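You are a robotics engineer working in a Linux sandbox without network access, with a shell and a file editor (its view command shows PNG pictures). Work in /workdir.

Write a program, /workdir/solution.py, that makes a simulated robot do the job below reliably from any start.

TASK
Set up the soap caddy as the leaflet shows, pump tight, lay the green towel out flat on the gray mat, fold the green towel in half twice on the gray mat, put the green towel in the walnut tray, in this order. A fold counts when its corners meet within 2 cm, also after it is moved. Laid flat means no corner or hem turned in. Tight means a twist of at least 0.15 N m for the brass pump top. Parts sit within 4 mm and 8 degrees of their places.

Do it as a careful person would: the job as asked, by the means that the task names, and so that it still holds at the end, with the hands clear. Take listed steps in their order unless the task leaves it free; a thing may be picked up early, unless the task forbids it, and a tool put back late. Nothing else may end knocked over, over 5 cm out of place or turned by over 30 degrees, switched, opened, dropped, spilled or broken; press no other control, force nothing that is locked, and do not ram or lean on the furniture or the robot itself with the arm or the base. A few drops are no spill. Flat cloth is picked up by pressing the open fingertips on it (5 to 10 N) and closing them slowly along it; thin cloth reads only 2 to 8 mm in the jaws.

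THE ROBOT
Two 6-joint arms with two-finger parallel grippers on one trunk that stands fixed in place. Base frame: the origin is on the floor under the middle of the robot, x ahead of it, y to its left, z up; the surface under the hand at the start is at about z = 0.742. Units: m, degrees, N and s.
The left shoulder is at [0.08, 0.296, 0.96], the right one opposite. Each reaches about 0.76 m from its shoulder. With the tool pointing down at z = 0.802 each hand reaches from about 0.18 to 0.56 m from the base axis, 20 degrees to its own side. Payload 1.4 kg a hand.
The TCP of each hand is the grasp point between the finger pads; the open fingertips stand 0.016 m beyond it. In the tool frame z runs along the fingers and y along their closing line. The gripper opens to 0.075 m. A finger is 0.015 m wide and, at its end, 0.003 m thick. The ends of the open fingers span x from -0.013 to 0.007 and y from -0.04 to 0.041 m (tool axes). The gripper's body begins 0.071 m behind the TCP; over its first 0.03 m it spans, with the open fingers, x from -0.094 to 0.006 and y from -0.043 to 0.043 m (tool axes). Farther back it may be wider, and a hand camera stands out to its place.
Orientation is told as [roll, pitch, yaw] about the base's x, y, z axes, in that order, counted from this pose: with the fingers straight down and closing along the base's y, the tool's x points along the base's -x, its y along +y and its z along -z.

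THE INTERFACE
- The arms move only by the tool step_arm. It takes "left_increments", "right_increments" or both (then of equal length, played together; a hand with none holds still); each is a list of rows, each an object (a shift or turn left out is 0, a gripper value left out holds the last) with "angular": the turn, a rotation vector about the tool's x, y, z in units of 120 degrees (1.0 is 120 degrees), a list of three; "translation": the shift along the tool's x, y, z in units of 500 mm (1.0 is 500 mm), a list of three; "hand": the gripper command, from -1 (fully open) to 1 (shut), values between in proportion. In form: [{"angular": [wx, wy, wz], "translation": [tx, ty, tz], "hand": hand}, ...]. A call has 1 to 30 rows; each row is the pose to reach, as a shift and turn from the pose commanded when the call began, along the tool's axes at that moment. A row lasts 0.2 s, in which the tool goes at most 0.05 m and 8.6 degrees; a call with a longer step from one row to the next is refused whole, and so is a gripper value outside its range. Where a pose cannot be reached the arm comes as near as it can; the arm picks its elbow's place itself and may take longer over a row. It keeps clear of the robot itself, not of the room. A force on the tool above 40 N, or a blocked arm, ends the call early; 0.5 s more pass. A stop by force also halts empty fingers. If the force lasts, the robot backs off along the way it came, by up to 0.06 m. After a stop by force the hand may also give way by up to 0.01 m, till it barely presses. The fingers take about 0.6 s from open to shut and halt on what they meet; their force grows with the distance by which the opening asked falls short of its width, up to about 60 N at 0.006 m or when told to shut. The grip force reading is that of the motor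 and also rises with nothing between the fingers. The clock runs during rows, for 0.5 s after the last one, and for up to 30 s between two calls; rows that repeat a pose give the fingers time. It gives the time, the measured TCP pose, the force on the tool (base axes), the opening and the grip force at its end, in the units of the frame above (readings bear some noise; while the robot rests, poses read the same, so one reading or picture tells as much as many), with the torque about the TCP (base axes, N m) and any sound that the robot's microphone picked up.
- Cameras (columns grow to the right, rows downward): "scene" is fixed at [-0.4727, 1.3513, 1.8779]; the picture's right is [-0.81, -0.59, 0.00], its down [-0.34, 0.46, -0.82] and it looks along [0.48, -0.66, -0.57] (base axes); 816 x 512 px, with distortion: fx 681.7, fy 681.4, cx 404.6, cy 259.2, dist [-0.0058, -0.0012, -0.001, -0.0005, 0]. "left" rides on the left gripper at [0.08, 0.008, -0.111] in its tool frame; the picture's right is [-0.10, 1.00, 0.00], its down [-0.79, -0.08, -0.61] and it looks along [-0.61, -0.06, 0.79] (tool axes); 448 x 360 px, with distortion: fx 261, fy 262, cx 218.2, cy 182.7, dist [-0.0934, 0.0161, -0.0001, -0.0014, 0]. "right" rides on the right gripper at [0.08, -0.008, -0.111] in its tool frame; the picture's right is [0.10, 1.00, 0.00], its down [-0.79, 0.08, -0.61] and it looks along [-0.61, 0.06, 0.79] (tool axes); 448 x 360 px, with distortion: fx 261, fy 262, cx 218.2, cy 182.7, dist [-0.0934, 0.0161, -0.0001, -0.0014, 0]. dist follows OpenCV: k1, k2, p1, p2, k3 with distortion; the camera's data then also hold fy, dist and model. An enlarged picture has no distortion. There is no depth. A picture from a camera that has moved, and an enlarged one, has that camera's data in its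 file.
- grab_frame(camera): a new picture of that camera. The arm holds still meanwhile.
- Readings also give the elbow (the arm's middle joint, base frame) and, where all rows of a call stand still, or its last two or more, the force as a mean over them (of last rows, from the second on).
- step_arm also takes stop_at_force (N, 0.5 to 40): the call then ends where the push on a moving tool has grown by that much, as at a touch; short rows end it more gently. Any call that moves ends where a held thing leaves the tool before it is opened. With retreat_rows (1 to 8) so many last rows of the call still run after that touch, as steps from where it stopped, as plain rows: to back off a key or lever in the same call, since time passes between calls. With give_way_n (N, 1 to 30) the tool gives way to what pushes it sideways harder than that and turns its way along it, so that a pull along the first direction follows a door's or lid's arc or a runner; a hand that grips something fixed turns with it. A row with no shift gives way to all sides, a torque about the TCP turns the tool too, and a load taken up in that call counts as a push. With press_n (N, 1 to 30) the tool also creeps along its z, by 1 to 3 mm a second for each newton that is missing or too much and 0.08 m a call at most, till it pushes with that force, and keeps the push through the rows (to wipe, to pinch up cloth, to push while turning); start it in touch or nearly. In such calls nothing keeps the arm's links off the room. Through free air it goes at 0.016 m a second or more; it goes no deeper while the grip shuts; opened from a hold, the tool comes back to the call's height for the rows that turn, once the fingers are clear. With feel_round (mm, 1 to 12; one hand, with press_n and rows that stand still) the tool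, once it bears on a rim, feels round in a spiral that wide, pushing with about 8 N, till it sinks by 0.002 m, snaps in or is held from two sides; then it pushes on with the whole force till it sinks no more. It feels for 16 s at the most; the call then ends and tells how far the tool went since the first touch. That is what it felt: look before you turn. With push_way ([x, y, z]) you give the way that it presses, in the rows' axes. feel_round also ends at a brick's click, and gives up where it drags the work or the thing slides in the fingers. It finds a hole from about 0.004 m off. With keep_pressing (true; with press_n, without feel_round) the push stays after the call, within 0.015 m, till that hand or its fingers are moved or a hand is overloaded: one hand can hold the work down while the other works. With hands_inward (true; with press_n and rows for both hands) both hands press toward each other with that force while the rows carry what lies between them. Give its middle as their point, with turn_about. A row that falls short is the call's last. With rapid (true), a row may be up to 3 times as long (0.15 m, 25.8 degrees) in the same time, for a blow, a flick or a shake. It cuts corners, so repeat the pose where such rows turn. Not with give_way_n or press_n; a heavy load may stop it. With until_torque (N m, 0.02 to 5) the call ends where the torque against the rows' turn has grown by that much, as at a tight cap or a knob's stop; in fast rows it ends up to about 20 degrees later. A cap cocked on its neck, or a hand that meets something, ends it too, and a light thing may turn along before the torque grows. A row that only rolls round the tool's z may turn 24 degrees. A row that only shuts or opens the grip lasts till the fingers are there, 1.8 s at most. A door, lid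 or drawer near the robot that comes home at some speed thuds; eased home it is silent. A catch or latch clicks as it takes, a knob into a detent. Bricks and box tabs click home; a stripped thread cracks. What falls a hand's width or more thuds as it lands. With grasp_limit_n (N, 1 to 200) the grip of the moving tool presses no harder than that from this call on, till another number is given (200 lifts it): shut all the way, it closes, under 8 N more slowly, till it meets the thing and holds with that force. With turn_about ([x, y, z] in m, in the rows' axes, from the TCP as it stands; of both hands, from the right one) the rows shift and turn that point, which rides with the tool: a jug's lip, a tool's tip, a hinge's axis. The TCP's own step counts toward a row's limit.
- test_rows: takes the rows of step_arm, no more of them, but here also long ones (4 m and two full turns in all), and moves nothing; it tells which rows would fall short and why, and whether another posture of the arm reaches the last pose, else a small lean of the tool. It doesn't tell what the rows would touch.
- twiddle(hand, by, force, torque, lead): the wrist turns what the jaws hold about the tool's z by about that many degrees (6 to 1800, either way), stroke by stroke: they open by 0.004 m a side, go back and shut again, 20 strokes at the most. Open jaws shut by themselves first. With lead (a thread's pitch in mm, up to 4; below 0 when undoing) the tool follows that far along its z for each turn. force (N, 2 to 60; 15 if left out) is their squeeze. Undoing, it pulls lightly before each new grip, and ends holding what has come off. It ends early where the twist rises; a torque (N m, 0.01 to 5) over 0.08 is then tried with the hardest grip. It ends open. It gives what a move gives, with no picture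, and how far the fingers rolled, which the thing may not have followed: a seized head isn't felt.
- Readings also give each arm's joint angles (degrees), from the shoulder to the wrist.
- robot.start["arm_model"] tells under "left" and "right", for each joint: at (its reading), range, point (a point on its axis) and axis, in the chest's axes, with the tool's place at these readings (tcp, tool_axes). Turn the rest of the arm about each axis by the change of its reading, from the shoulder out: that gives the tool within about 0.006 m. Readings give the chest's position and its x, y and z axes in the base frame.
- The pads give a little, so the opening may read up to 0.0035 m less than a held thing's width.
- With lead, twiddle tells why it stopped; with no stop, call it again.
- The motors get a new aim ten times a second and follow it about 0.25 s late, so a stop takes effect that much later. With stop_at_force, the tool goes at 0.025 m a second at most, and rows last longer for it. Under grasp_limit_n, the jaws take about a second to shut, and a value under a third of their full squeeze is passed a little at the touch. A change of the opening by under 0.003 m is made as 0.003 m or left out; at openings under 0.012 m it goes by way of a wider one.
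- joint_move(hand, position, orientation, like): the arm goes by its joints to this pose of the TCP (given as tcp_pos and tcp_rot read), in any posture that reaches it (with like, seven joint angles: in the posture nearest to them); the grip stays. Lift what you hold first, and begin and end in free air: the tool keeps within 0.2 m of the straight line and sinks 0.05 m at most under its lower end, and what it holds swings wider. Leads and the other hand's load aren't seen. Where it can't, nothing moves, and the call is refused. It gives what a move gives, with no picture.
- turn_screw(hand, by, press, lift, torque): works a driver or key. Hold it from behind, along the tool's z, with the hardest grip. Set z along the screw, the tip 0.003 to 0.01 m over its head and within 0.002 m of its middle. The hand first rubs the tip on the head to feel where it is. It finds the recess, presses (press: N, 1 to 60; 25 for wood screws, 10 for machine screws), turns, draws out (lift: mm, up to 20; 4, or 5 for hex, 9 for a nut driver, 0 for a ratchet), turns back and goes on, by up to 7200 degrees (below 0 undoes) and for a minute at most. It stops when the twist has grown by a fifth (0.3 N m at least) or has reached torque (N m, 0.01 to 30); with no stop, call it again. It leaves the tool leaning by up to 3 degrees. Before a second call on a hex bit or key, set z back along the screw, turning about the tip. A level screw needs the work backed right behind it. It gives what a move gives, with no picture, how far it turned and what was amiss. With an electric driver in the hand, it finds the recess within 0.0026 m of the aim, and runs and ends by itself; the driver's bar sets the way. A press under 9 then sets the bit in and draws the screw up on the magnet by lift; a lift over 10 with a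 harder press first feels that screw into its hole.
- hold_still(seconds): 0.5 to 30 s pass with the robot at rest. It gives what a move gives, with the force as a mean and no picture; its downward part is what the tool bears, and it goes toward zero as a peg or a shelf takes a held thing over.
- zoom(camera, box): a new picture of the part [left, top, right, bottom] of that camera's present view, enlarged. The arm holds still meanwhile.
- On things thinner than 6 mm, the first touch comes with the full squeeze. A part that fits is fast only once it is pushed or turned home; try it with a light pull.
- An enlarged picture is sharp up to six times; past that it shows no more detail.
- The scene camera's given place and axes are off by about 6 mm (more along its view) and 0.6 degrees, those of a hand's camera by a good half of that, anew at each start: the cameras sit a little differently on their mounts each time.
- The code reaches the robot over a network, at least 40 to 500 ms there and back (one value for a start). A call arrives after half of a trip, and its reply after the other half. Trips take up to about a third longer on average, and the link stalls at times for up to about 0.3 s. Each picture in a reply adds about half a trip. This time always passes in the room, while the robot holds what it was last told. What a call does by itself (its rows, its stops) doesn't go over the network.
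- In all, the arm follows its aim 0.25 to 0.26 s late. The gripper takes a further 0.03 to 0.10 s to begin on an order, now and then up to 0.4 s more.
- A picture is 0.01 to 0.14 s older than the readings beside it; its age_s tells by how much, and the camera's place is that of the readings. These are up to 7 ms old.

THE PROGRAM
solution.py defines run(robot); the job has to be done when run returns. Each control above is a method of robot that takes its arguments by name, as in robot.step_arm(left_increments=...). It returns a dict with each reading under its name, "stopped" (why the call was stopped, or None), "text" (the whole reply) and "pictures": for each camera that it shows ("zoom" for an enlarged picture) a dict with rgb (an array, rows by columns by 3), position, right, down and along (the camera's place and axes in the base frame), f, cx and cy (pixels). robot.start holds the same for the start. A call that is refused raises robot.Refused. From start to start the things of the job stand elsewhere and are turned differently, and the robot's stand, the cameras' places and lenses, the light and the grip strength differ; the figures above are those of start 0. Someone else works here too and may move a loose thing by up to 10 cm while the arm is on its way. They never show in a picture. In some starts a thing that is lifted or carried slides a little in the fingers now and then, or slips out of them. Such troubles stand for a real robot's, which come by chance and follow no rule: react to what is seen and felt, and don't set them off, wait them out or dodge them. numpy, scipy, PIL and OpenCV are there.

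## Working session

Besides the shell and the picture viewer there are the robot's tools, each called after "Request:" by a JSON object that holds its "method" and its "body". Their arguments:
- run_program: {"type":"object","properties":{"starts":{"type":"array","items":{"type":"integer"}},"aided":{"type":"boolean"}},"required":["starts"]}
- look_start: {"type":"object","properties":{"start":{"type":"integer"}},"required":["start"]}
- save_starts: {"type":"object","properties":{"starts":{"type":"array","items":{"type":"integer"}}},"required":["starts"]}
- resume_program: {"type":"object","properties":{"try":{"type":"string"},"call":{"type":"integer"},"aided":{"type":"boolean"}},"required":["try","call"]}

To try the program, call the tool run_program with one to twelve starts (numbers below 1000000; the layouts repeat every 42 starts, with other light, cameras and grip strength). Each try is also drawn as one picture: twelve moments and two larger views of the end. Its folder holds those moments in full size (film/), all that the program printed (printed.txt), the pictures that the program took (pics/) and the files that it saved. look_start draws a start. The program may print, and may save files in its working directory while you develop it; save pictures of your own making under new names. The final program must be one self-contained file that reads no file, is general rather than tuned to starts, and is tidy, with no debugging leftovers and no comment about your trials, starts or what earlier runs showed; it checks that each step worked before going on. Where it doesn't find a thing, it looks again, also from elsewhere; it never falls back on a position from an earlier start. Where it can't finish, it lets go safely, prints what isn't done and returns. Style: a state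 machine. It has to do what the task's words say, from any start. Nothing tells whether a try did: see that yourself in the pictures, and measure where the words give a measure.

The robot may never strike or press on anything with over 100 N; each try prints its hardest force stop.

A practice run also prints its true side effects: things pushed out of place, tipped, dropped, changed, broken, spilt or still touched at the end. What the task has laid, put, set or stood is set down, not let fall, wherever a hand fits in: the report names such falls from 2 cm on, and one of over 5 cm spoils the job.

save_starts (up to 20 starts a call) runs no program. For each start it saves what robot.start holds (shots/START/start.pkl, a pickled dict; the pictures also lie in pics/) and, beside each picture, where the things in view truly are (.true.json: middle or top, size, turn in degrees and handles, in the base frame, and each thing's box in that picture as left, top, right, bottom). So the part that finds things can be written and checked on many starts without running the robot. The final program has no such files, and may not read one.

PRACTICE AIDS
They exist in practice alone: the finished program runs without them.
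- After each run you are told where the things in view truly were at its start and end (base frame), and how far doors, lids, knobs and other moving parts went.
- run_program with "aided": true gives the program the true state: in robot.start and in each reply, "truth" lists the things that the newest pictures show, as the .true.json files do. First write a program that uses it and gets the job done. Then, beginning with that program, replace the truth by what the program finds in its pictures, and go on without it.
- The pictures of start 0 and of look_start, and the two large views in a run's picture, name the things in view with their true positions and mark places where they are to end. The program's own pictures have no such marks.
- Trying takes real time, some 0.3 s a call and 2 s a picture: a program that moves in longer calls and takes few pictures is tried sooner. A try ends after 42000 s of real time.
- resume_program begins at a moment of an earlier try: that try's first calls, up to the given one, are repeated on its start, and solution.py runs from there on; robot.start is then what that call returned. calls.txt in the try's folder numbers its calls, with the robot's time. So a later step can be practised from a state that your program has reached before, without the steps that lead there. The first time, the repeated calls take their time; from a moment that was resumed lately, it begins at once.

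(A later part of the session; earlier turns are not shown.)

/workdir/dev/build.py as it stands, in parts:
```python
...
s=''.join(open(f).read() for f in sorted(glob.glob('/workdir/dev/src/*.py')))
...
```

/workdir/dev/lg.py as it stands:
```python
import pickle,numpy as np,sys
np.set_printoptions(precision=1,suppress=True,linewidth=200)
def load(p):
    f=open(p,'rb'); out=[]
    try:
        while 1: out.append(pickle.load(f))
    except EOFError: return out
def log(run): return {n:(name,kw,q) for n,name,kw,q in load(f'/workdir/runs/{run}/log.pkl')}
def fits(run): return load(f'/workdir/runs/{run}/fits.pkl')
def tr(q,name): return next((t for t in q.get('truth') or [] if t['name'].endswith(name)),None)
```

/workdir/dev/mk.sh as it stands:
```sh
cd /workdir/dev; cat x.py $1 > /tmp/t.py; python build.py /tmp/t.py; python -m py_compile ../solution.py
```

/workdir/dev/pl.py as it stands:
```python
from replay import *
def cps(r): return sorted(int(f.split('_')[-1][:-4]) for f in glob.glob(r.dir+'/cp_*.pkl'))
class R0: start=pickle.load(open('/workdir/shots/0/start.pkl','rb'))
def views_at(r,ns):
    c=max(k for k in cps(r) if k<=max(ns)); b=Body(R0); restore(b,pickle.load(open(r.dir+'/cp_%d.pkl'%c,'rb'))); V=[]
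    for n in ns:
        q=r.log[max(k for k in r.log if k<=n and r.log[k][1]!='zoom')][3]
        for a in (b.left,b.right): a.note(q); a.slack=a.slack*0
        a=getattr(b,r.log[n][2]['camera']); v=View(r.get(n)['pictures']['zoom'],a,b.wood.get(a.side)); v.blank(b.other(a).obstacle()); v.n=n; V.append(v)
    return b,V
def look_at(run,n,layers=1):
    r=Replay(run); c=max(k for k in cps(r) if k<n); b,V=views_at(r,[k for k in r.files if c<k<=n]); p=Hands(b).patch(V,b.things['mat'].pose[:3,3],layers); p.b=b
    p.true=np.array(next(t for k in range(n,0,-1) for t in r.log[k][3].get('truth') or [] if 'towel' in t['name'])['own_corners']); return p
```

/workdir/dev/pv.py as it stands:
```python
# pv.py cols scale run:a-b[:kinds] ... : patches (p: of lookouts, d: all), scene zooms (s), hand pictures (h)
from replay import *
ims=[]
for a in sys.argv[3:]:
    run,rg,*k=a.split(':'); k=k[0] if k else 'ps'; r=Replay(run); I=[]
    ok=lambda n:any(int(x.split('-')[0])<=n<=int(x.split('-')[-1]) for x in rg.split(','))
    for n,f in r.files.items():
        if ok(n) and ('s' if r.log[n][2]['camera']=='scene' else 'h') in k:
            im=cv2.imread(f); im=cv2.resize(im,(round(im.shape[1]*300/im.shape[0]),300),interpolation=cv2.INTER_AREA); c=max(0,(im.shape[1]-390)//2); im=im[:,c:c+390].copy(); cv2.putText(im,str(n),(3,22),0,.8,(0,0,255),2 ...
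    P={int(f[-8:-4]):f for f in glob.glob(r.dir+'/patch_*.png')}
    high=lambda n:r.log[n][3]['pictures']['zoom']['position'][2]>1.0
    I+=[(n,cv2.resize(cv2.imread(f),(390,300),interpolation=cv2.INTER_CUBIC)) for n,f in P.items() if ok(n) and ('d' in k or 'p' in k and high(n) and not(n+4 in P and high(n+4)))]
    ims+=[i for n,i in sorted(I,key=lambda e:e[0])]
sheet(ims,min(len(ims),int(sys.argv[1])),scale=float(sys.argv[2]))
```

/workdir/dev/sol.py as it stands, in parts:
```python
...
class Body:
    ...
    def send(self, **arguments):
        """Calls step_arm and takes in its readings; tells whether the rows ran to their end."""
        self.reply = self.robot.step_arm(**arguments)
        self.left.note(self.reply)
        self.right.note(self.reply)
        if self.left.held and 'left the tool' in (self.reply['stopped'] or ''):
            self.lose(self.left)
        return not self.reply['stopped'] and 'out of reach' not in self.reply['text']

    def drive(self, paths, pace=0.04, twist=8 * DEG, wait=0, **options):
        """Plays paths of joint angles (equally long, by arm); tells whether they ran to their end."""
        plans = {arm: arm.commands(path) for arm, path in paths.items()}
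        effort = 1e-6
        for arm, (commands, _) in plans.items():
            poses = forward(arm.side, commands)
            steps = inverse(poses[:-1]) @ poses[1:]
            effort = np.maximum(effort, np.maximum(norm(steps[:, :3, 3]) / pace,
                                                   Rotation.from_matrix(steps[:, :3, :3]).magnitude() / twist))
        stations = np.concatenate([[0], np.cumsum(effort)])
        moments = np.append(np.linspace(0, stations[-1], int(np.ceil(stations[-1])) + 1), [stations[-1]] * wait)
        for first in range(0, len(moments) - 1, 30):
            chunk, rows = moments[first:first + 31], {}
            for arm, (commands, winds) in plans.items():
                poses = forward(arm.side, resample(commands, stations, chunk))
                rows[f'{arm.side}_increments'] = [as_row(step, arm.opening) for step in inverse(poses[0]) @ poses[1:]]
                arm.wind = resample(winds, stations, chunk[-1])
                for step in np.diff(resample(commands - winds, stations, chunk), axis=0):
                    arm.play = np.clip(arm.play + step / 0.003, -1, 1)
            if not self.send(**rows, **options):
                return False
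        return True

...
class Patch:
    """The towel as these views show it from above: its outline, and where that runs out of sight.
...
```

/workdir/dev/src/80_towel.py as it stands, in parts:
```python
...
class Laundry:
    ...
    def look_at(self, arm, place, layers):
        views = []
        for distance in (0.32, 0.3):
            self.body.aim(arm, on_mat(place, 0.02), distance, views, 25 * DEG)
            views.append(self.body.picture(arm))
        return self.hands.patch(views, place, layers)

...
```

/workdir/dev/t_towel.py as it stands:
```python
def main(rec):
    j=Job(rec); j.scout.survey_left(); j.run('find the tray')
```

Request:
{"method": "run_program", "body": {"starts": [5,18,19,30,37,22], "aided": true}}

```text
start 5: the program ran to its end; ended at 547 s after 238 calls; force stops 0; side effects: none; picture: runs/051_start5/film.png
truly, at the start (base frame, m): square soap bottle middle [0.437, 0.489, 0.785], turned 96.0 degrees; votive candle middle [0.353, 0.336, 0.765], turned -108.0 degrees; soap dish middle [0.349, 0.428, 0.749], turned 1.0 degrees; guest soap middle [0.365, 0.246, 0.751], turned 7.0 degrees; brass pump top middle [0.701, 0.358, 0.755], turned -171.0 degrees; green towel middle [0.707, -0.348, 0.759], its own corners [[0.738, -0.268, 0.743], [0.652, -0.336, 0.743], [0.642, -0.389, 0.78], [0.781, -0.262, 0.743]], 32% lying open; gray mat top [0.505, 0.005, 0.742], turned -90.0 degrees; walnut tray top [0.417, -0.347, 0.746], turned -83.0 degrees; pump stand middle [0.549, 0.433, 0.76], turned -90.0 degrees; marble soap caddy middle [0.5, 0.31, 0.751], turned -90.0 degrees; walnut tray middle [0.417, -0.347, 0.751], turned -83.0 degrees
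truly, at the end (base frame, m): square soap bottle middle [0.437, 0.489, 0.785], turned 96.0 degrees; votive candle middle [0.353, 0.336, 0.765], turned -108.0 degrees; soap dish middle [0.349, 0.428, 0.749], turned 1.0 degrees; guest soap middle [0.365, 0.246, 0.751], turned 7.0 degrees; brass pump top middle [0.701, 0.358, 0.755], turned -171.0 degrees; green towel middle [0.453, 0.087, 0.755], its own corners [[0.526, 0.176, 0.745], [0.504, 0.165, 0.749], [0.5, 0.169, 0.745], [0.537, 0.155, 0.75]], 30% lying open; gray mat top [0.505, 0.005, 0.742], turned -90.0 degrees; marble soap caddy middle [0.5, 0.31, 0.751], turned -90.0 degrees; pump stand middle [0.549, 0.433, 0.76], turned -90.0 degrees; soap caddy leaflet middle [0.836, 0.071, 0.873], turned -86.0 degrees
!! 85 look f0 a0.25 [223. 152.] mis 129 over 257 0.32
Setback in "shake the towel out": the left hand cannot get at the towel
!! 113 look f0 a0.22 [180. 154.] mis 134 over 22 0.22
!! 147 look f0 a0.51 [345. 252.] mis 101 over 19 0.54
!! 177 look f0 a0.52 [419. 195.] mis 85 over 10 0.54
!! 201 look f0 a0.98 [358. 268.] mis 9 over 0 0.98
!! 221 look f1 a1.02 [360. 137.] mis 5 over -19 [[5, -3], [-1, 1]]
Setback in "look at the towel": the left arm was stopped on its way
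Setback in "look at the towel": the left arm was stopped on its way
Not done: look at the towel, shake the towel out, open the towel, lay the towel flat, fold

start 18: the program ran to its end; ended at 777 s after 363 calls; force stops 0; side effects: none; picture: runs/051_start18/film.png
truly, at the start (base frame, m): square soap bottle middle [0.585, 0.305, 0.785], turned 82.0 degrees; votive candle middle [0.371, 0.324, 0.765], turned 12.0 degrees; soap dish middle [0.268, 0.3, 0.749], turned 11.0 degrees; guest soap middle [0.262, 0.396, 0.751], turned -85.0 degrees; brass pump top middle [0.583, 0.416, 0.755], turned 161.0 degrees; green towel middle [0.57, -0.463, 0.759], its own corners [[0.603, -0.379, 0.743], [0.515, -0.45, 0.743], [0.497, -0.51, 0.767], [0.677, -0.404, 0.743]], 32% lying open; gray mat top [0.405, -0.095, 0.742], turned -90.0 degrees; walnut tray top [0.319, -0.463, 0.746], turned -85.0 degrees; pump stand middle [0.449, 0.333, 0.76], turned -90.0 degrees; marble soap caddy middle [0.4, 0.21, 0.751], turned -90.0 degrees; walnut tray middle [0.319, -0.463, 0.751], turned -85.0 degrees
truly, at the end (base frame, m): square soap bottle middle [0.585, 0.305, 0.785], turned 82.0 degrees; votive candle middle [0.371, 0.324, 0.765], turned 12.0 degrees; soap dish middle [0.268, 0.3, 0.749], turned 11.0 degrees; guest soap middle [0.262, 0.396, 0.751], turned -85.0 degrees; brass pump top middle [0.583, 0.416, 0.755], turned 161.0 degrees; green towel middle [0.412, -0.095, 0.745], its own corners [[0.297, 0.086, 0.747], [0.285, -0.27, 0.745], [0.539, -0.266, 0.745], [0.551, 0.07, 0.745]], 98% lying open; gray mat top [0.405, -0.095, 0.742], turned -90.0 degrees; marble soap caddy middle [0.4, 0.21, 0.751], turned -90.0 degrees; soap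 caddy leaflet middle [0.762, 0.02, 0.873], turned -87.0 degrees; pump stand middle [0.449, 0.333, 0.76], turned -90.0 degrees; walnut tray middle [0.319, -0.463, 0.751], turned -85.0 degrees
!! 85 look f0 a0.26 [227. 149.] mis 126 over 269 0.32
!! 131 look f0 a0.44 [371. 188.] mis 103 over -3 0.45
!! 178 look f0 a0.58 [394. 218.] mis 85 over -2 0.58
!! 202 look f0 a0.39 [393. 154.] mis 92 over 17 0.41
!! 264 look f0 a0.63 [360. 231.] mis 81 over -1 0.64
!! 298 look f0 a0.44 [386. 180.] mis 87 over 19 0.45
!! 323 look f0 a0.73 [362. 255.] mis 60 over -3 0.71
!! 347 look f0 a0.96 [359. 262.] mis 13 over -10 0.97
Not done: look at the towel, shake the towel out, open the towel, lay the towel flat, fold

start 19: the program ran to its end; ended at 387 s after 194 calls; force stops 1, the hardest at 40 N; side effects: guest towel is still touched; picture: runs/051_start19/film.png
truly, at the start (base frame, m): square soap bottle middle [0.176, 0.631, 0.785], turned 9.0 degrees; votive candle middle [0.294, 0.575, 0.765], turned 88.0 degrees; soap dish middle [0.206, 0.536, 0.749], turned 12.0 degrees; guest soap middle [0.236, 0.412, 0.751], turned 1.0 degrees; brass pump top middle [0.351, 0.57, 0.759], turned -7.0 degrees; green towel middle [0.53, -0.187, 0.762], its own corners [[0.528, -0.093, 0.743], [0.472, -0.185, 0.743], [0.465, -0.245, 0.766], [0.588, -0.112, 0.743]], 33% lying open; gray mat top [0.355, 0.155, 0.742], turned -90.0 degrees; walnut tray top [0.294, -0.233, 0.746], turned -74.0 degrees; marble soap caddy middle [0.35, 0.46, 0.751], turned -90.0 degrees; walnut tray middle [0.294, -0.233, 0.751], turned -74.0 degrees; pump stand middle [0.399, 0.583, 0.76], turned -90.0 degrees
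truly, at the end (base frame, m): square soap bottle middle [0.176, 0.631, 0.785], turned 9.0 degrees; votive candle middle [0.294, 0.575, 0.765], turned 88.0 degrees; soap dish middle [0.206, 0.536, 0.749], turned 12.0 degrees; guest soap middle [0.236, 0.412, 0.751], turned 1.0 degrees; brass pump top middle [0.351, 0.57, 0.759], turned -7.0 degrees; green towel middle [0.344, 0.146, 0.763], its own corners [[0.349, 0.205, 0.745], [0.356, -0.016, 0.748], [0.353, 0.009, 0.745], [0.365, 0.315, 0.745]], 30% lying open; gray mat top [0.355, 0.155, 0.742], turned -90.0 degrees; walnut tray top [0.294, -0.233, 0.746], turned -74.0 degrees; marble soap caddy middle [0.35, 0.46, 0.751], turned -90.0 degrees; walnut tray middle [0.294, -0.233, 0.751], turned -74.0 degrees; pump stand middle [0.399, 0.583, 0.76], turned -90.0 degrees; soap caddy leaflet middle [0.695, 0.258, 0.873], turned -90.0 degrees
!! 85 look f0 a0.26 [232. 146.] mis 128 over 252 0.33
Setback in "shake the towel out": the right arm was stopped on its way
!! 114 look f0 a0.32 [270. 171.] mis 103 over -22 0.31
Setback in "shake the towel out": the right arm was stopped on its way
!! 119 look f0 a0.32 [272. 166.] mis 113 over -22 0.31
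Setback in "shake the towel out": the towel has moved
!! 128 look f0 a0.32 [273. 168.] mis 115 over -22 0.31
Setback in "shake the towel out": the right arm was stopped on its way
!! 133 look f0 a0.31 [270. 168.] mis 107 over -22 0.31
Setback in "shake the towel out": the right arm was stopped on its way
!! 138 look f0 a0.32 [271. 166.] mis 114 over -22 0.31
Setback in "shake the towel out": the towel has moved
!! 147 look f0 a0.31 [271. 167.] mis 114 over -20 0.31
Setback in "shake the towel out": the towel has moved
!! 156 look f0 a0.31 [272. 167.] mis 115 over -22 0.31
Setback in "shake the towel out": the right arm was stopped on its way
Not done: look at the towel, shake the towel out, open the towel, lay the towel flat, fold

start 30: the program ran to its end; ended at 595 s after 259 calls; force stops 0; side effects: none; picture: runs/051_start30/film.png
truly, at the start (base frame, m): square soap bottle middle [0.461, 0.659, 0.785], turned -119.0 degrees; votive candle middle [0.306, 0.636, 0.765], turned -6.0 degrees; soap dish middle [0.315, 0.554, 0.749], turned 0.0 degrees; guest soap middle [0.308, 0.441, 0.751], turned -32.0 degrees; brass pump top middle [0.6, 0.509, 0.755], turned 55.0 degrees; green towel middle [0.595, -0.207, 0.757], its own corners [[0.562, -0.124, 0.746], [0.517, -0.233, 0.743], [0.583, -0.356, 0.743], [0.702, -0.163, 0.743]], 41% lying open; gray mat top [0.455, 0.155, 0.742], turned -90.0 degrees; walnut tray top [0.424, -0.212, 0.746], turned -92.0 degrees; marble soap caddy middle [0.45, 0.46, 0.751], turned -90.0 degrees; walnut tray middle [0.424, -0.212, 0.751], turned -92.0 degrees; pump stand middle [0.499, 0.583, 0.76], turned -90.0 degrees
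truly, at the end (base frame, m): square soap bottle middle [0.461, 0.659, 0.785], turned -119.0 degrees; votive candle middle [0.306, 0.636, 0.765], turned -6.0 degrees; soap dish middle [0.315, 0.554, 0.749], turned 0.0 degrees; guest soap middle [0.308, 0.441, 0.751], turned -32.0 degrees; brass pump top middle [0.6, 0.509, 0.755], turned 55.0 degrees; green towel middle [0.445, 0.147, 0.745], its own corners [[0.311, 0.319, 0.748], [0.355, -0.029, 0.745], [0.584, -0.018, 0.747], [0.564, 0.329, 0.745]], 98% lying open; gray mat top [0.455, 0.155, 0.742], turned -90.0 degrees; walnut tray top [0.424, -0.212, 0.746], turned -92.0 degrees; marble soap caddy middle [0.45, 0.46, 0.751], turned -90.0 degrees; soap caddy leaflet middle [0.783, 0.29, 0.873], turned -82.0 degrees; walnut tray middle [0.424, -0.212, 0.751], turned -92.0 degrees; pump stand middle [0.499, 0.583, 0.76], turned -90.0 degrees
!! 85 look f0 a0.30 [217. 205.] mis 124 over 273 0.41
Setback in "shake the towel out": the right arm was stopped on its way
!! 115 look f0 a0.38 [293. 180.] mis 102 over -18 0.39
Setback in "shake the towel out": the right arm was stopped on its way
!! 120 look f0 a0.38 [291. 179.] mis 110 over -18 0.39
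!! 153 look f0 a0.53 [419. 174.] mis 90 over 14 0.54
!! 177 look f0 a0.93 [367. 257.] mis 21 over -7 0.92
!! 198 look f0 a0.92 [368. 259.] mis 24 over -10 0.91
!! 222 look f0 a0.97 [362. 262.] mis 12 over -8 0.98
!! 243 look f0 a0.94 [365. 259.] mis 17 over -12 0.94
Not done: look at the towel, shake the towel out, open the towel, lay the towel flat, fold

start 37: the program ran to its end; ended at 192 s after 100 calls; force stops 0; side effects: guest towel is still touched; picture: runs/051_start37/film.png
truly, at the start (base frame, m): square soap bottle middle [0.382, 0.474, 0.785], turned -42.0 degrees; votive candle middle [0.285, 0.478, 0.765], turned -137.0 degrees; soap dish middle [0.218, 0.355, 0.749], turned 17.0 degrees; guest soap middle [0.21, 0.214, 0.751], turned -9.0 degrees; brass pump top middle [0.441, 0.374, 0.755], turned 131.0 degrees; green towel middle [0.54, -0.435, 0.761], its own corners [[0.538, -0.345, 0.743], [0.488, -0.442, 0.743], [0.477, -0.514, 0.763], [0.616, -0.349, 0.743]], 33% lying open; gray mat top [0.355, -0.045, 0.742], turned -90.0 degrees; walnut tray top [0.263, -0.415, 0.746], turned -86.0 degrees; pump stand middle [0.399, 0.383, 0.76], turned -90.0 degrees; marble soap caddy middle [0.35, 0.26, 0.751], turned -90.0 degrees; walnut tray middle [0.263, -0.415, 0.751], turned -86.0 degrees
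truly, at the end (base frame, m): square soap bottle middle [0.382, 0.474, 0.785], turned -42.0 degrees; votive candle middle [0.285, 0.478, 0.765], turned -137.0 degrees; soap dish middle [0.218, 0.355, 0.749], turned 17.0 degrees; guest soap middle [0.21, 0.214, 0.751], turned -9.0 degrees; brass pump top middle [0.441, 0.374, 0.755], turned 131.0 degrees; green towel middle [0.335, -0.225, 0.775], its own corners [[0.286, -0.237, 0.745], [0.309, -0.211, 0.745], [0.356, -0.136, 0.766], [0.317, -0.15, 0.751]], 19% lying open; walnut tray top [0.263, -0.415, 0.746], turned -86.0 degrees; walnut tray middle [0.263, -0.415, 0.751], turned -86.0 degrees; marble soap caddy middle [0.35, 0.26, 0.751], turned -90.0 degrees
!! 85 look f0 a0.26 [230. 160.] mis 122 over 297 0.33
Setback in "shake the towel out": the hands would meet
Setback in "look at the towel": the hands would meet
Setback in "look at the towel": the hands would meet
Setback in "look at the towel": the hands would meet
Setback in "look at the towel": the hands would meet
Setback in "look at the towel": the hands would meet
Setback in "look at the towel": the hands would meet
Setback in "look at the towel": the hands would meet
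Not done: look at the towel, shake the towel out, open the towel, lay the towel flat, fold

start 22: the program ran to its end; ended at 724 s after 325 calls; force stops 0; side effects: none; picture: runs/051_start22/film.png
truly, at the start (base frame, m): square soap bottle middle [0.431, 0.474, 0.785], turned 154.0 degrees; votive candle middle [0.531, 0.501, 0.765], turned -5.0 degrees; soap dish middle [0.327, 0.409, 0.749], turned 138.0 degrees; guest soap middle [0.306, 0.226, 0.751], turned 25.0 degrees; brass pump top middle [0.552, 0.393, 0.755], turned -173.0 degrees; green towel middle [0.604, -0.465, 0.76], its own corners [[0.601, -0.357, 0.743], [0.552, -0.466, 0.743], [0.525, -0.601, 0.754], [0.682, -0.384, 0.743]], 38% lying open; gray mat top [0.455, -0.045, 0.742], turned -90.0 degrees; walnut tray top [0.384, -0.411, 0.746], turned -80.0 degrees; pump stand middle [0.516, 0.382, 0.76], turned -90.0 degrees; marble soap caddy middle [0.45, 0.26, 0.751], turned -90.0 degrees; walnut tray middle [0.384, -0.411, 0.751], turned -80.0 degrees
truly, at the end (base frame, m): square soap bottle middle [0.431, 0.474, 0.785], turned 154.0 degrees; votive candle middle [0.531, 0.501, 0.765], turned -5.0 degrees; soap dish middle [0.327, 0.409, 0.749], turned 138.0 degrees; guest soap middle [0.306, 0.226, 0.751], turned 25.0 degrees; brass pump top middle [0.552, 0.393, 0.755], turned -173.0 degrees; green towel middle [0.392, -0.425, 0.759], its own corners [[0.424, -0.322, 0.76], [0.422, -0.326, 0.755], [0.422, -0.325, 0.749], [0.431, -0.335, 0.771]], 26% lying open; gray mat top [0.455, -0.045, 0.742], turned -90.0 degrees; walnut tray top [0.384, -0.411, 0.746], turned -80.0 degrees; walnut tray middle [0.384, -0.411, 0.751], turned -80.0 degrees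; pump stand middle [0.516, 0.382, 0.76], turned -90.0 degrees; marble soap caddy middle [0.45, 0.26, 0.751], turned -90.0 degrees
!! 85 look f0 a0.31 [273. 154.] mis 110 over 363 0.38
!! 130 look f0 a0.38 [416. 166.] mis 100 over 9 0.41
!! 208 look f0 a0.56 [436. 180.] mis 91 over 37 0.57
!! 233 look f0 a0.94 [356. 269.] mis 22 over -16 0.94
!! 253 look f0 a0.87 [357. 248.] mis 27 over -14 0.85
!! 273 look f0 a0.98 [356. 271.] mis 12 over -4 0.96
!! 293 look f1 a1.03 [361. 138.] mis 7 over -20 [[0, -2], [6, 3]]
!! 310 look f2 a1.07 [185. 145.] mis 8 over -30 out [ 1.  0.  6. -7.] far [-2. -2.  3.  1.] spread 13
!! 325 tray [177. 136.] mis 9 over -4 out [ 3.  2.  5. -9.] far [-2. -2.  1.  4.] spread 15
```

```bash
cd /workdir/dev
for s in 5 19 30; do echo == $s; grep -oE '\[[0-9]+\] .*' ../runs/051_start$s/out.txt | cut -c1-235 | head -5; done; python - <<'E'
from lg import *
for run in ('051_start19','051_start5'):
  L=log(run); k=0
  for n,(name,kw,r) in L.items():
    if name!='zoom' and n>85 and (r['stopped'] or 'out of reach' in r['text']) and k<2:
        k+=1
        for m in (max(j for j in L if j<n and L[j][1]!='zoom'),n):
            q=L[m][2]; print(run,m,[(s[0],q[s+'_tcp_pos'],q[s+'_tcp_rot'],q[s+'_joint angles'],q[s+'_contact_force']) for s in ('left','right')])
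E
```

```text
== 5
[90] stopped in row 11 (right hand): the held thing left the tool; the commanded pose is now the measured one
[153] stopped in row 6 (left hand): the held thing left the tool; the commanded pose is now the measured one
[235] left hand out of reach, approached as far as the arm can: row 8 (row 8: the arm would meet the other arm; short by 0.017 m and 2.0 degrees)
[237] right hand out of reach, approached as far as the arm can: row 1 (row 1: the arm would meet the other arm; short by 0.013 m and 0.0 degrees)
[238] left hand out of reach, approached as far as the arm can: row 1 (row 1: the arm would meet the other arm; short by 0.017 m and 2.0 degrees)
== 19
[106] the right forearm leant on something, up to 24 N | stops so far: 1 | stopped in row 13 (right hand): the arm was blocked (forearm on something outside); the commanded pose is now the measured one
[107] stops so far: 1
[108] stops so far: 1
[109] stops so far: 1
[110] stops so far: 1
== 30
[107] the right forearm leant on something, up to 15 N | stops so far: 1 | stopped in row 15 (right hand): the arm was blocked; the commanded pose is now the measured one
[108] stops so far: 1
[109] stops so far: 1
[110] stops so far: 1
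[111] stops so far: 1
051_start19 105 [('l', [0.3321, 0.2602, 0.7931], [1.1, -10.6, -74.8], [11.0, 15.3, 0.0, 132.9, 26.1, 81.0, -63.3], [0.9, 1.0, 2.4]), ('r', [0.3393, 0.04, 0.8375], [-2.7, -13.7, 53.6], [51.6, 39.3, 0.0, 83.7, 43.2, 92.2, -1.9], [-1.4, -1.3, -4.2])]
051_start19 106 [('l', [0.3322, 0.2604, 0.7934], [1.2, -10.6, -74.8], [10.9, 15.2, 0.0, 132.9, 26.2, 81.0, -63.3], [-0.5, -0.2, 0.3]), ('r', [0.3271, -0.3641, 0.9808], [4.5, -9.0, -13.1], [-16.0, 2.0, 0.0, 101.6, 67.6, 85.0, -2.9], [0.0, 1.5, -1.3])]Traceback (most recent call last):
  File "<stdin>", line 8, in <module>
KeyError: 'left_tcp_pos'
```

```bash
cd /workdir/dev && cat > stops.py <<'E'
# stops.py runs... : calls that were stopped or fell short
from lg import *
import re
for run in sys.argv[1:]:
  for n,(name,kw,r) in log(run).items():
    if name=='step_arm' and (r['stopped'] and 'torque' not in r['stopped'] or 'out of reach' in r['text'] or 'leant' in r['text']):
        t=' '.join(l for l in r['text'].split('\n') if not l.startswith(('left_','right_','chest','clock','stops so')))
        t=re.sub(r'; the commanded pose is now the measured one|, approached as far as the arm can','',t)
        print(run,n,t[:130],*[s[0]+str([round(v*1e3) for v in r[s+'_tcp_pos']]+[round(v) for v in r[s+'_joint angles']]).replace(' ','') for s in ('left','right') if s+'_increments' in kw or 'other arm' in t])
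E
python stops.py 051_start19 051_start30 051_start5 051_start18 051_start22 051_start37; grep -E '^(--|poise)|span' ../runs/051_start37/out.txt | cut -c1-150
```

```text
051_start19 106 right joints allow a turn about the tool's z of: [130.0, -120.0] the right forearm leant on something, up to 24 N stopped in row 1 r[327,-364,981,-16,2,0,102,68,85,-3]
051_start19 115 right joints allow a turn about the tool's z of: [120.0, -130.0] the right forearm leant on something, up to 7 N stopped in row 12 r[314,-373,986,-16,1,0,101,70,91,4]
051_start19 120 right joints allow a turn about the tool's z of: [120.0, -120.0] the right forearm leant on something, up to 27 N r[313,-379,988,-17,0,0,102,70,90,-1]
051_start19 121 left joints allow a turn about the tool's z of: [160.0, -80.0] the right forearm leant on something, up to 27 N l[234,77,815,43,27,0,114,46,83,35]
051_start19 123 left joints allow a turn about the tool's z of: [160.0, -80.0] the right forearm leant on something, up to 26 N l[233,76,814,43,27,0,114,46,83,35]
051_start19 124 left joints allow a turn about the tool's z of: [160.0, -80.0] the right forearm leant on something, up to 26 N l[234,74,894,43,19,0,104,63,83,35]
051_start19 125 left joints allow a turn about the tool's z of: [130.0, -120.0] the right forearm leant on something, up to 27 N l[254,298,988,-2,-10,0,112,75,88,4]
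051_start19 127 right joints allow a turn about the tool's z of: [60.0, -180.0] the right forearm leant on something, up to 25 N r[278,-17,956,49,25,0,80,76,94,54]
051_start19 129 right joints allow a turn about the tool's z of: [120.0, -130.0] the right forearm leant on something, up to 21 N stopped in row 1 r[317,-373,987,-16,2,0,100,71,91,3]
051_start19 134 right joints allow a turn about the tool's z of: [120.0, -130.0] the right forearm leant on something, up to 13 N stopped in row 1 r[313,-374,986,-16,1,0,101,70,91,3]
051_start19 139 right joints allow a turn about the tool's z of: [120.0, -120.0] the right forearm leant on something, up to 24 N r[316,-379,988,-17,1,0,100,70,91,0]
051_start19 140 left joints allow a turn about the tool's z of: [160.0, -80.0] the right forearm leant on something, up to 26 N l[231,76,814,44,27,0,114,46,84,35]
051_start19 142 left joints allow a turn about the tool's z of: [160.0, -80.0] the right forearm leant on something, up to 25 N l[230,76,814,44,27,0,114,46,84,35]
051_start19 143 left joints allow a turn about the tool's z of: [160.0, -80.0] the right forearm leant on something, up to 24 N l[234,72,895,44,19,0,104,63,84,35]
051_start19 144 left joints allow a turn about the tool's z of: [130.0, -120.0] the right forearm leant on something, up to 25 N l[259,301,989,-2,-9,0,110,76,89,4]
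051_start19 146 right joints allow a turn about the tool's z of: [60.0, -180.0] the right forearm leant on something, up to 24 N r[276,-18,953,49,24,0,81,75,95,54]
051_start19 148 right joints allow a turn about the tool's z of: [120.0, -120.0] the right forearm leant on something, up to 24 N r[316,-378,986,-17,1,0,101,70,90,0]
051_start19 149 left joints allow a turn about the tool's z of: [160.0, -80.0] the right forearm leant on something, up to 25 N l[232,74,817,44,26,0,114,46,84,35]
051_start19 151 left joints allow a turn about the tool's z of: [160.0, -80.0] the right forearm leant on something, up to 23 N l[231,74,817,44,26,0,114,46,84,35]
051_start19 152 left joints allow a turn about the tool's z of: [160.0, -80.0] the right forearm leant on something, up to 23 N l[233,72,896,44,19,0,104,63,84,35]
051_start19 153 left joints allow a turn about the tool's z of: [130.0, -120.0] the right forearm leant on something, up to 24 N l[253,299,988,-2,-10,0,112,76,89,4]
051_start19 155 right joints allow a turn about the tool's z of: [60.0, -180.0] the right forearm leant on something, up to 23 N r[275,-21,954,49,24,0,81,75,95,53]
051_start19 157 right joints allow a turn about the tool's z of: [120.0, -120.0] the right forearm leant on something, up to 23 N r[311,-377,986,-17,0,0,102,70,91,0]
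051_start19 158 left joints allow a turn about the tool's z of: [170.0, -70.0] the right forearm leant on something, up to 23 N l[371,255,817,2,23,0,116,38,88,46]
051_start19 160 left joints allow a turn about the tool's z of: [170.0, -70.0] the right forearm leant on something, up to 20 N l[365,260,776,1,28,0,120,30,88,45]
051_start19 161 left joints allow a turn about the tool's z of: [170.0, -70.0] the right forearm leant on something, up to 20 N l[366,261,762,1,30,0,120,26,88,45]
051_start19 162 left joints allow a turn about the tool's z of: [170.0, -70.0] the right forearm leant on something, up to 23 N l[371,257,761,0,31,0,120,25,87,45]
051_start19 163 left joints allow a turn about the tool's z of: [130.0, -110.0] the right forearm leant on something, up to 23 N l[316,-19,1143,50,10,0,62,66,90,7]
051_start19 164 left joints allow a turn about the tool's z of: [40.0, -200.0] the right forearm leant on something, up to 24 N l[329,349,858,-9,6,0,126,44,78,-72]
051_start19 165 right joints allow a turn about the tool's z of: [60.0, -180.0] the right forearm leant on something, up to 21 N r[270,-16,955,50,24,0,81,76,94,53]
051_start19 194 right joints allow a turn about the tool's z of: [130.0, -120.0] the right forearm leant on something, up to 25 N stopped in row 1 r[321,-364,980,-16,1,0,103,68,85,-3]
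051_start30 107 right joints allow a turn about the tool's z of: [130.0, -120.0] the right forearm leant on something, up to 15 N stopped in row 1 r[339,-374,990,-18,-1,0,103,63,84,-3]
051_start30 116 right joints allow a turn about the tool's z of: [120.0, -130.0] the right forearm leant on something, up to 17 N stopped in row 1 r[320,-382,994,-18,-4,0,104,65,90,3]
051_start30 121 right joints allow a turn about the tool's z of: [120.0, -120.0] the right forearm leant on something, up to 25 N r[324,-390,994,-19,-4,0,104,63,89,0]
051_start30 122 left joints allow a turn about the tool's z of: [50.0, -190.0] the right forearm leant on something, up to 24 N l[385,254,819,14,22,0,116,37,88,-67]
051_start30 124 left joints allow a turn about the tool's z of: [50.0, -190.0] the right forearm leant on something, up to 23 N l[383,248,774,16,28,0,120,27,89,-66]
051_start30 125 left joints allow a turn about the tool's z of: [50.0, -190.0] the right forearm leant on something, up to 23 N l[384,250,761,15,30,0,121,24,89,-66]
051_start30 126 left joints allow a turn about the tool's z of: [50.0, -190.0] the right forearm leant on something, up to 25 N l[381,250,757,15,31,0,121,24,89,-66]
051_start30 127 left joints allow a turn about the tool's z of: [110.0, -120.0] the right forearm leant on something, up to 24 N l[378,-11,1158,42,7,0,71,48,82,-6]
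051_start30 128 left joints allow a turn about the tool's z of: [40.0, -200.0] the right forearm leant on something, up to 25 N l[401,342,861,-6,16,0,113,43,78,-74]
051_start30 129 right joints allow a turn about the tool's z of: [60.0, -180.0] the right forearm leant on something, up to 23 N r[300,1,1017,50,21,0,70,78,100,57]
051_start30 184 left joints allow a turn about the tool's z of: [90.0, -150.0] right joints allow a turn about the tool's z of: [120.0, -120.0] st l[347,281,761,5,28,0,125,23,87,-23] r[372,1,764,42,52,0,78,44,86,2]
051_start30 229 left joints allow a turn about the tool's z of: [90.0, -150.0] right joints allow a turn about the tool's z of: [110.0, -130.0] st l[322,292,760,3,25,0,130,22,85,-28] r[335,10,764,46,48,0,86,40,87,10]
051_start5 90 right joints allow a turn about the tool's z of: [110.0, -120.0] stopped in row 11 (right hand): the held thing left the tool r[715,-358,782,-6,70,0,50,12,87,4]
051_start5 153 left joints allow a turn about the tool's z of: [90.0, -150.0] stopped in row 6 (left hand): the held thing left the tool l[360,168,759,28,36,0,112,30,92,-27]
051_start5 235 left hand out of reach: row 8 (row 8: the arm would meet the other arm; short by 0.017 m and 2.0 degrees) left joints allow a turn l[300,156,1061,34,-5,0,91,76,103,35] r[438,129,840,54,56,0,58,39,121,53]
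051_start5 237 right hand out of reach: row 1 (row 1: the arm would meet the other arm; short by 0.013 m and 0.0 degrees) right joints allow a tu l[299,155,1061,34,-5,0,91,76,103,35] r[437,129,841,54,56,0,58,40,121,53]
051_start5 238 left hand out of reach: row 1 (row 1: the arm would meet the other arm; short by 0.017 m and 2.0 degrees) left joints allow a turn l[299,155,1061,34,-5,0,91,76,103,35] r[437,129,841,54,56,0,58,40,121,53]
poise right [ 529.4 -439.2  752. ] 0.1 [-16.5   0.   10. ]
-- 100 trail right 0.088 [[-80,-190,3],[-57,-164,3],[-10,-89,24],[-49,-103,9]] 0.19
```

View /workdir/runs/051_start19/film.png

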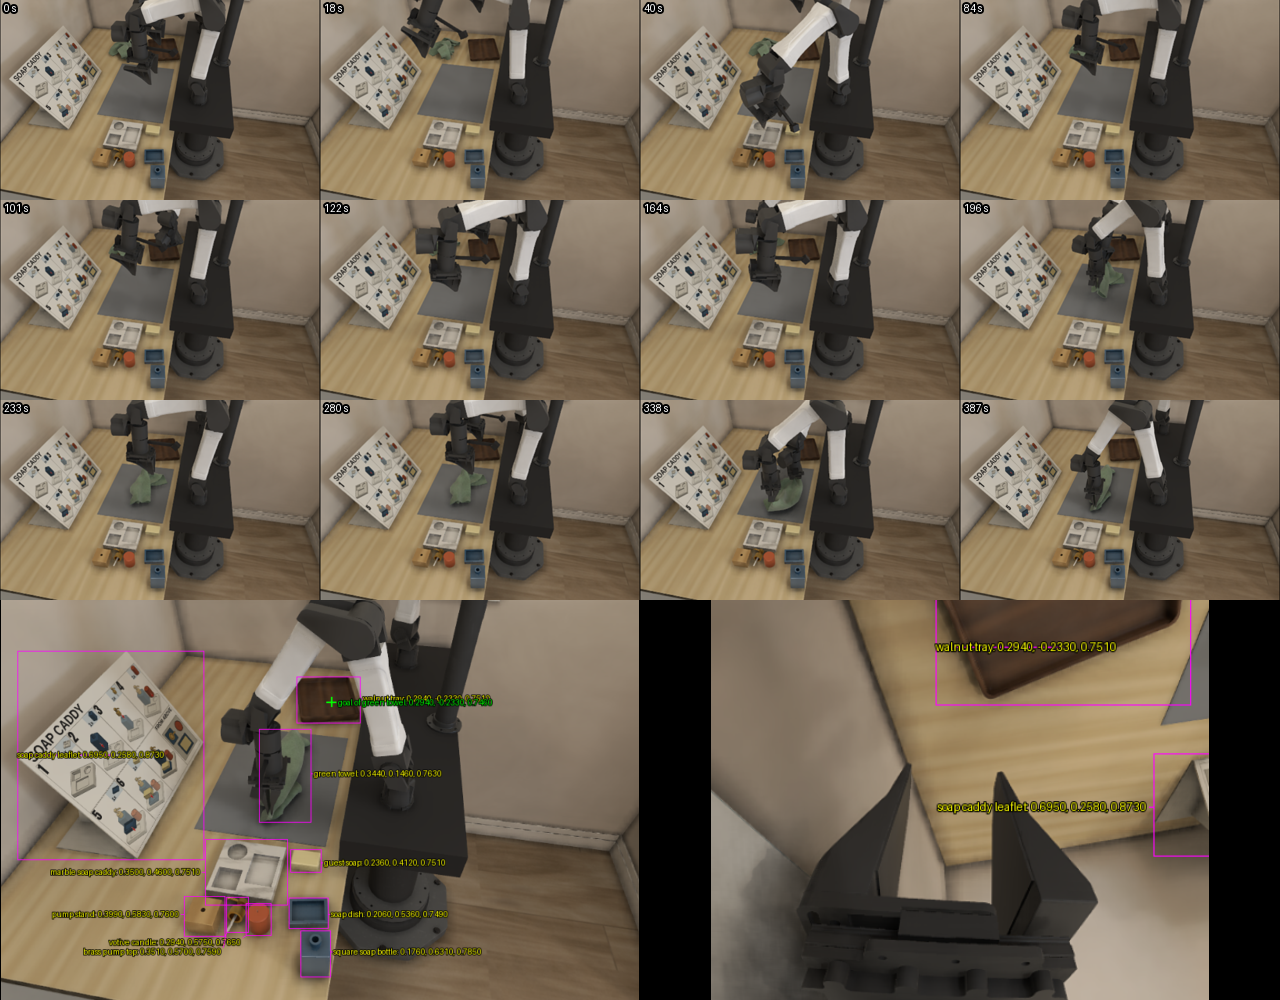

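```bash
cd /workdir/dev && sed -i "s/'clock','stops so')))/'clock','stops so')) and 'joints allow' not in l)/; s/ or 'leant' in r\['text'\]//" stops.py; python pv.py 7 .7 051_start18:85,131,178,202,264,298,323,347 051_start22:85,130,208,233,253,273 051_start5:85,147,177,201 051_start30:85,153,177,198,222,243 051_start37:85 051_start19:85; for s in 18 22 5 30; do grep -oE '^-- [0-9]+ (trail|stretched|hang) [a-z]* ?[0-9.]+' ../runs/051_start$s/out.txt | sed 's/^-- //; s/[0-9]* stretched/>/; s/trail //; s/eft //; s/ight //; s/0\././' | tr '\n' ' '; echo; done
```

```text
99 r.210 116 l.270 146 r.286 163 l.292 217 r.228 234 l.322 250 r.289 279 r.295 
100 r.202 117 l.369 145 r.267 161 l.276 177 r.239 194 l.320 
128 r.293 163 l.318 
100 r.157 135 l.320 164 hang .298 189 hang .300 209 hang .296 234 hang .301 254 hang .295 
```

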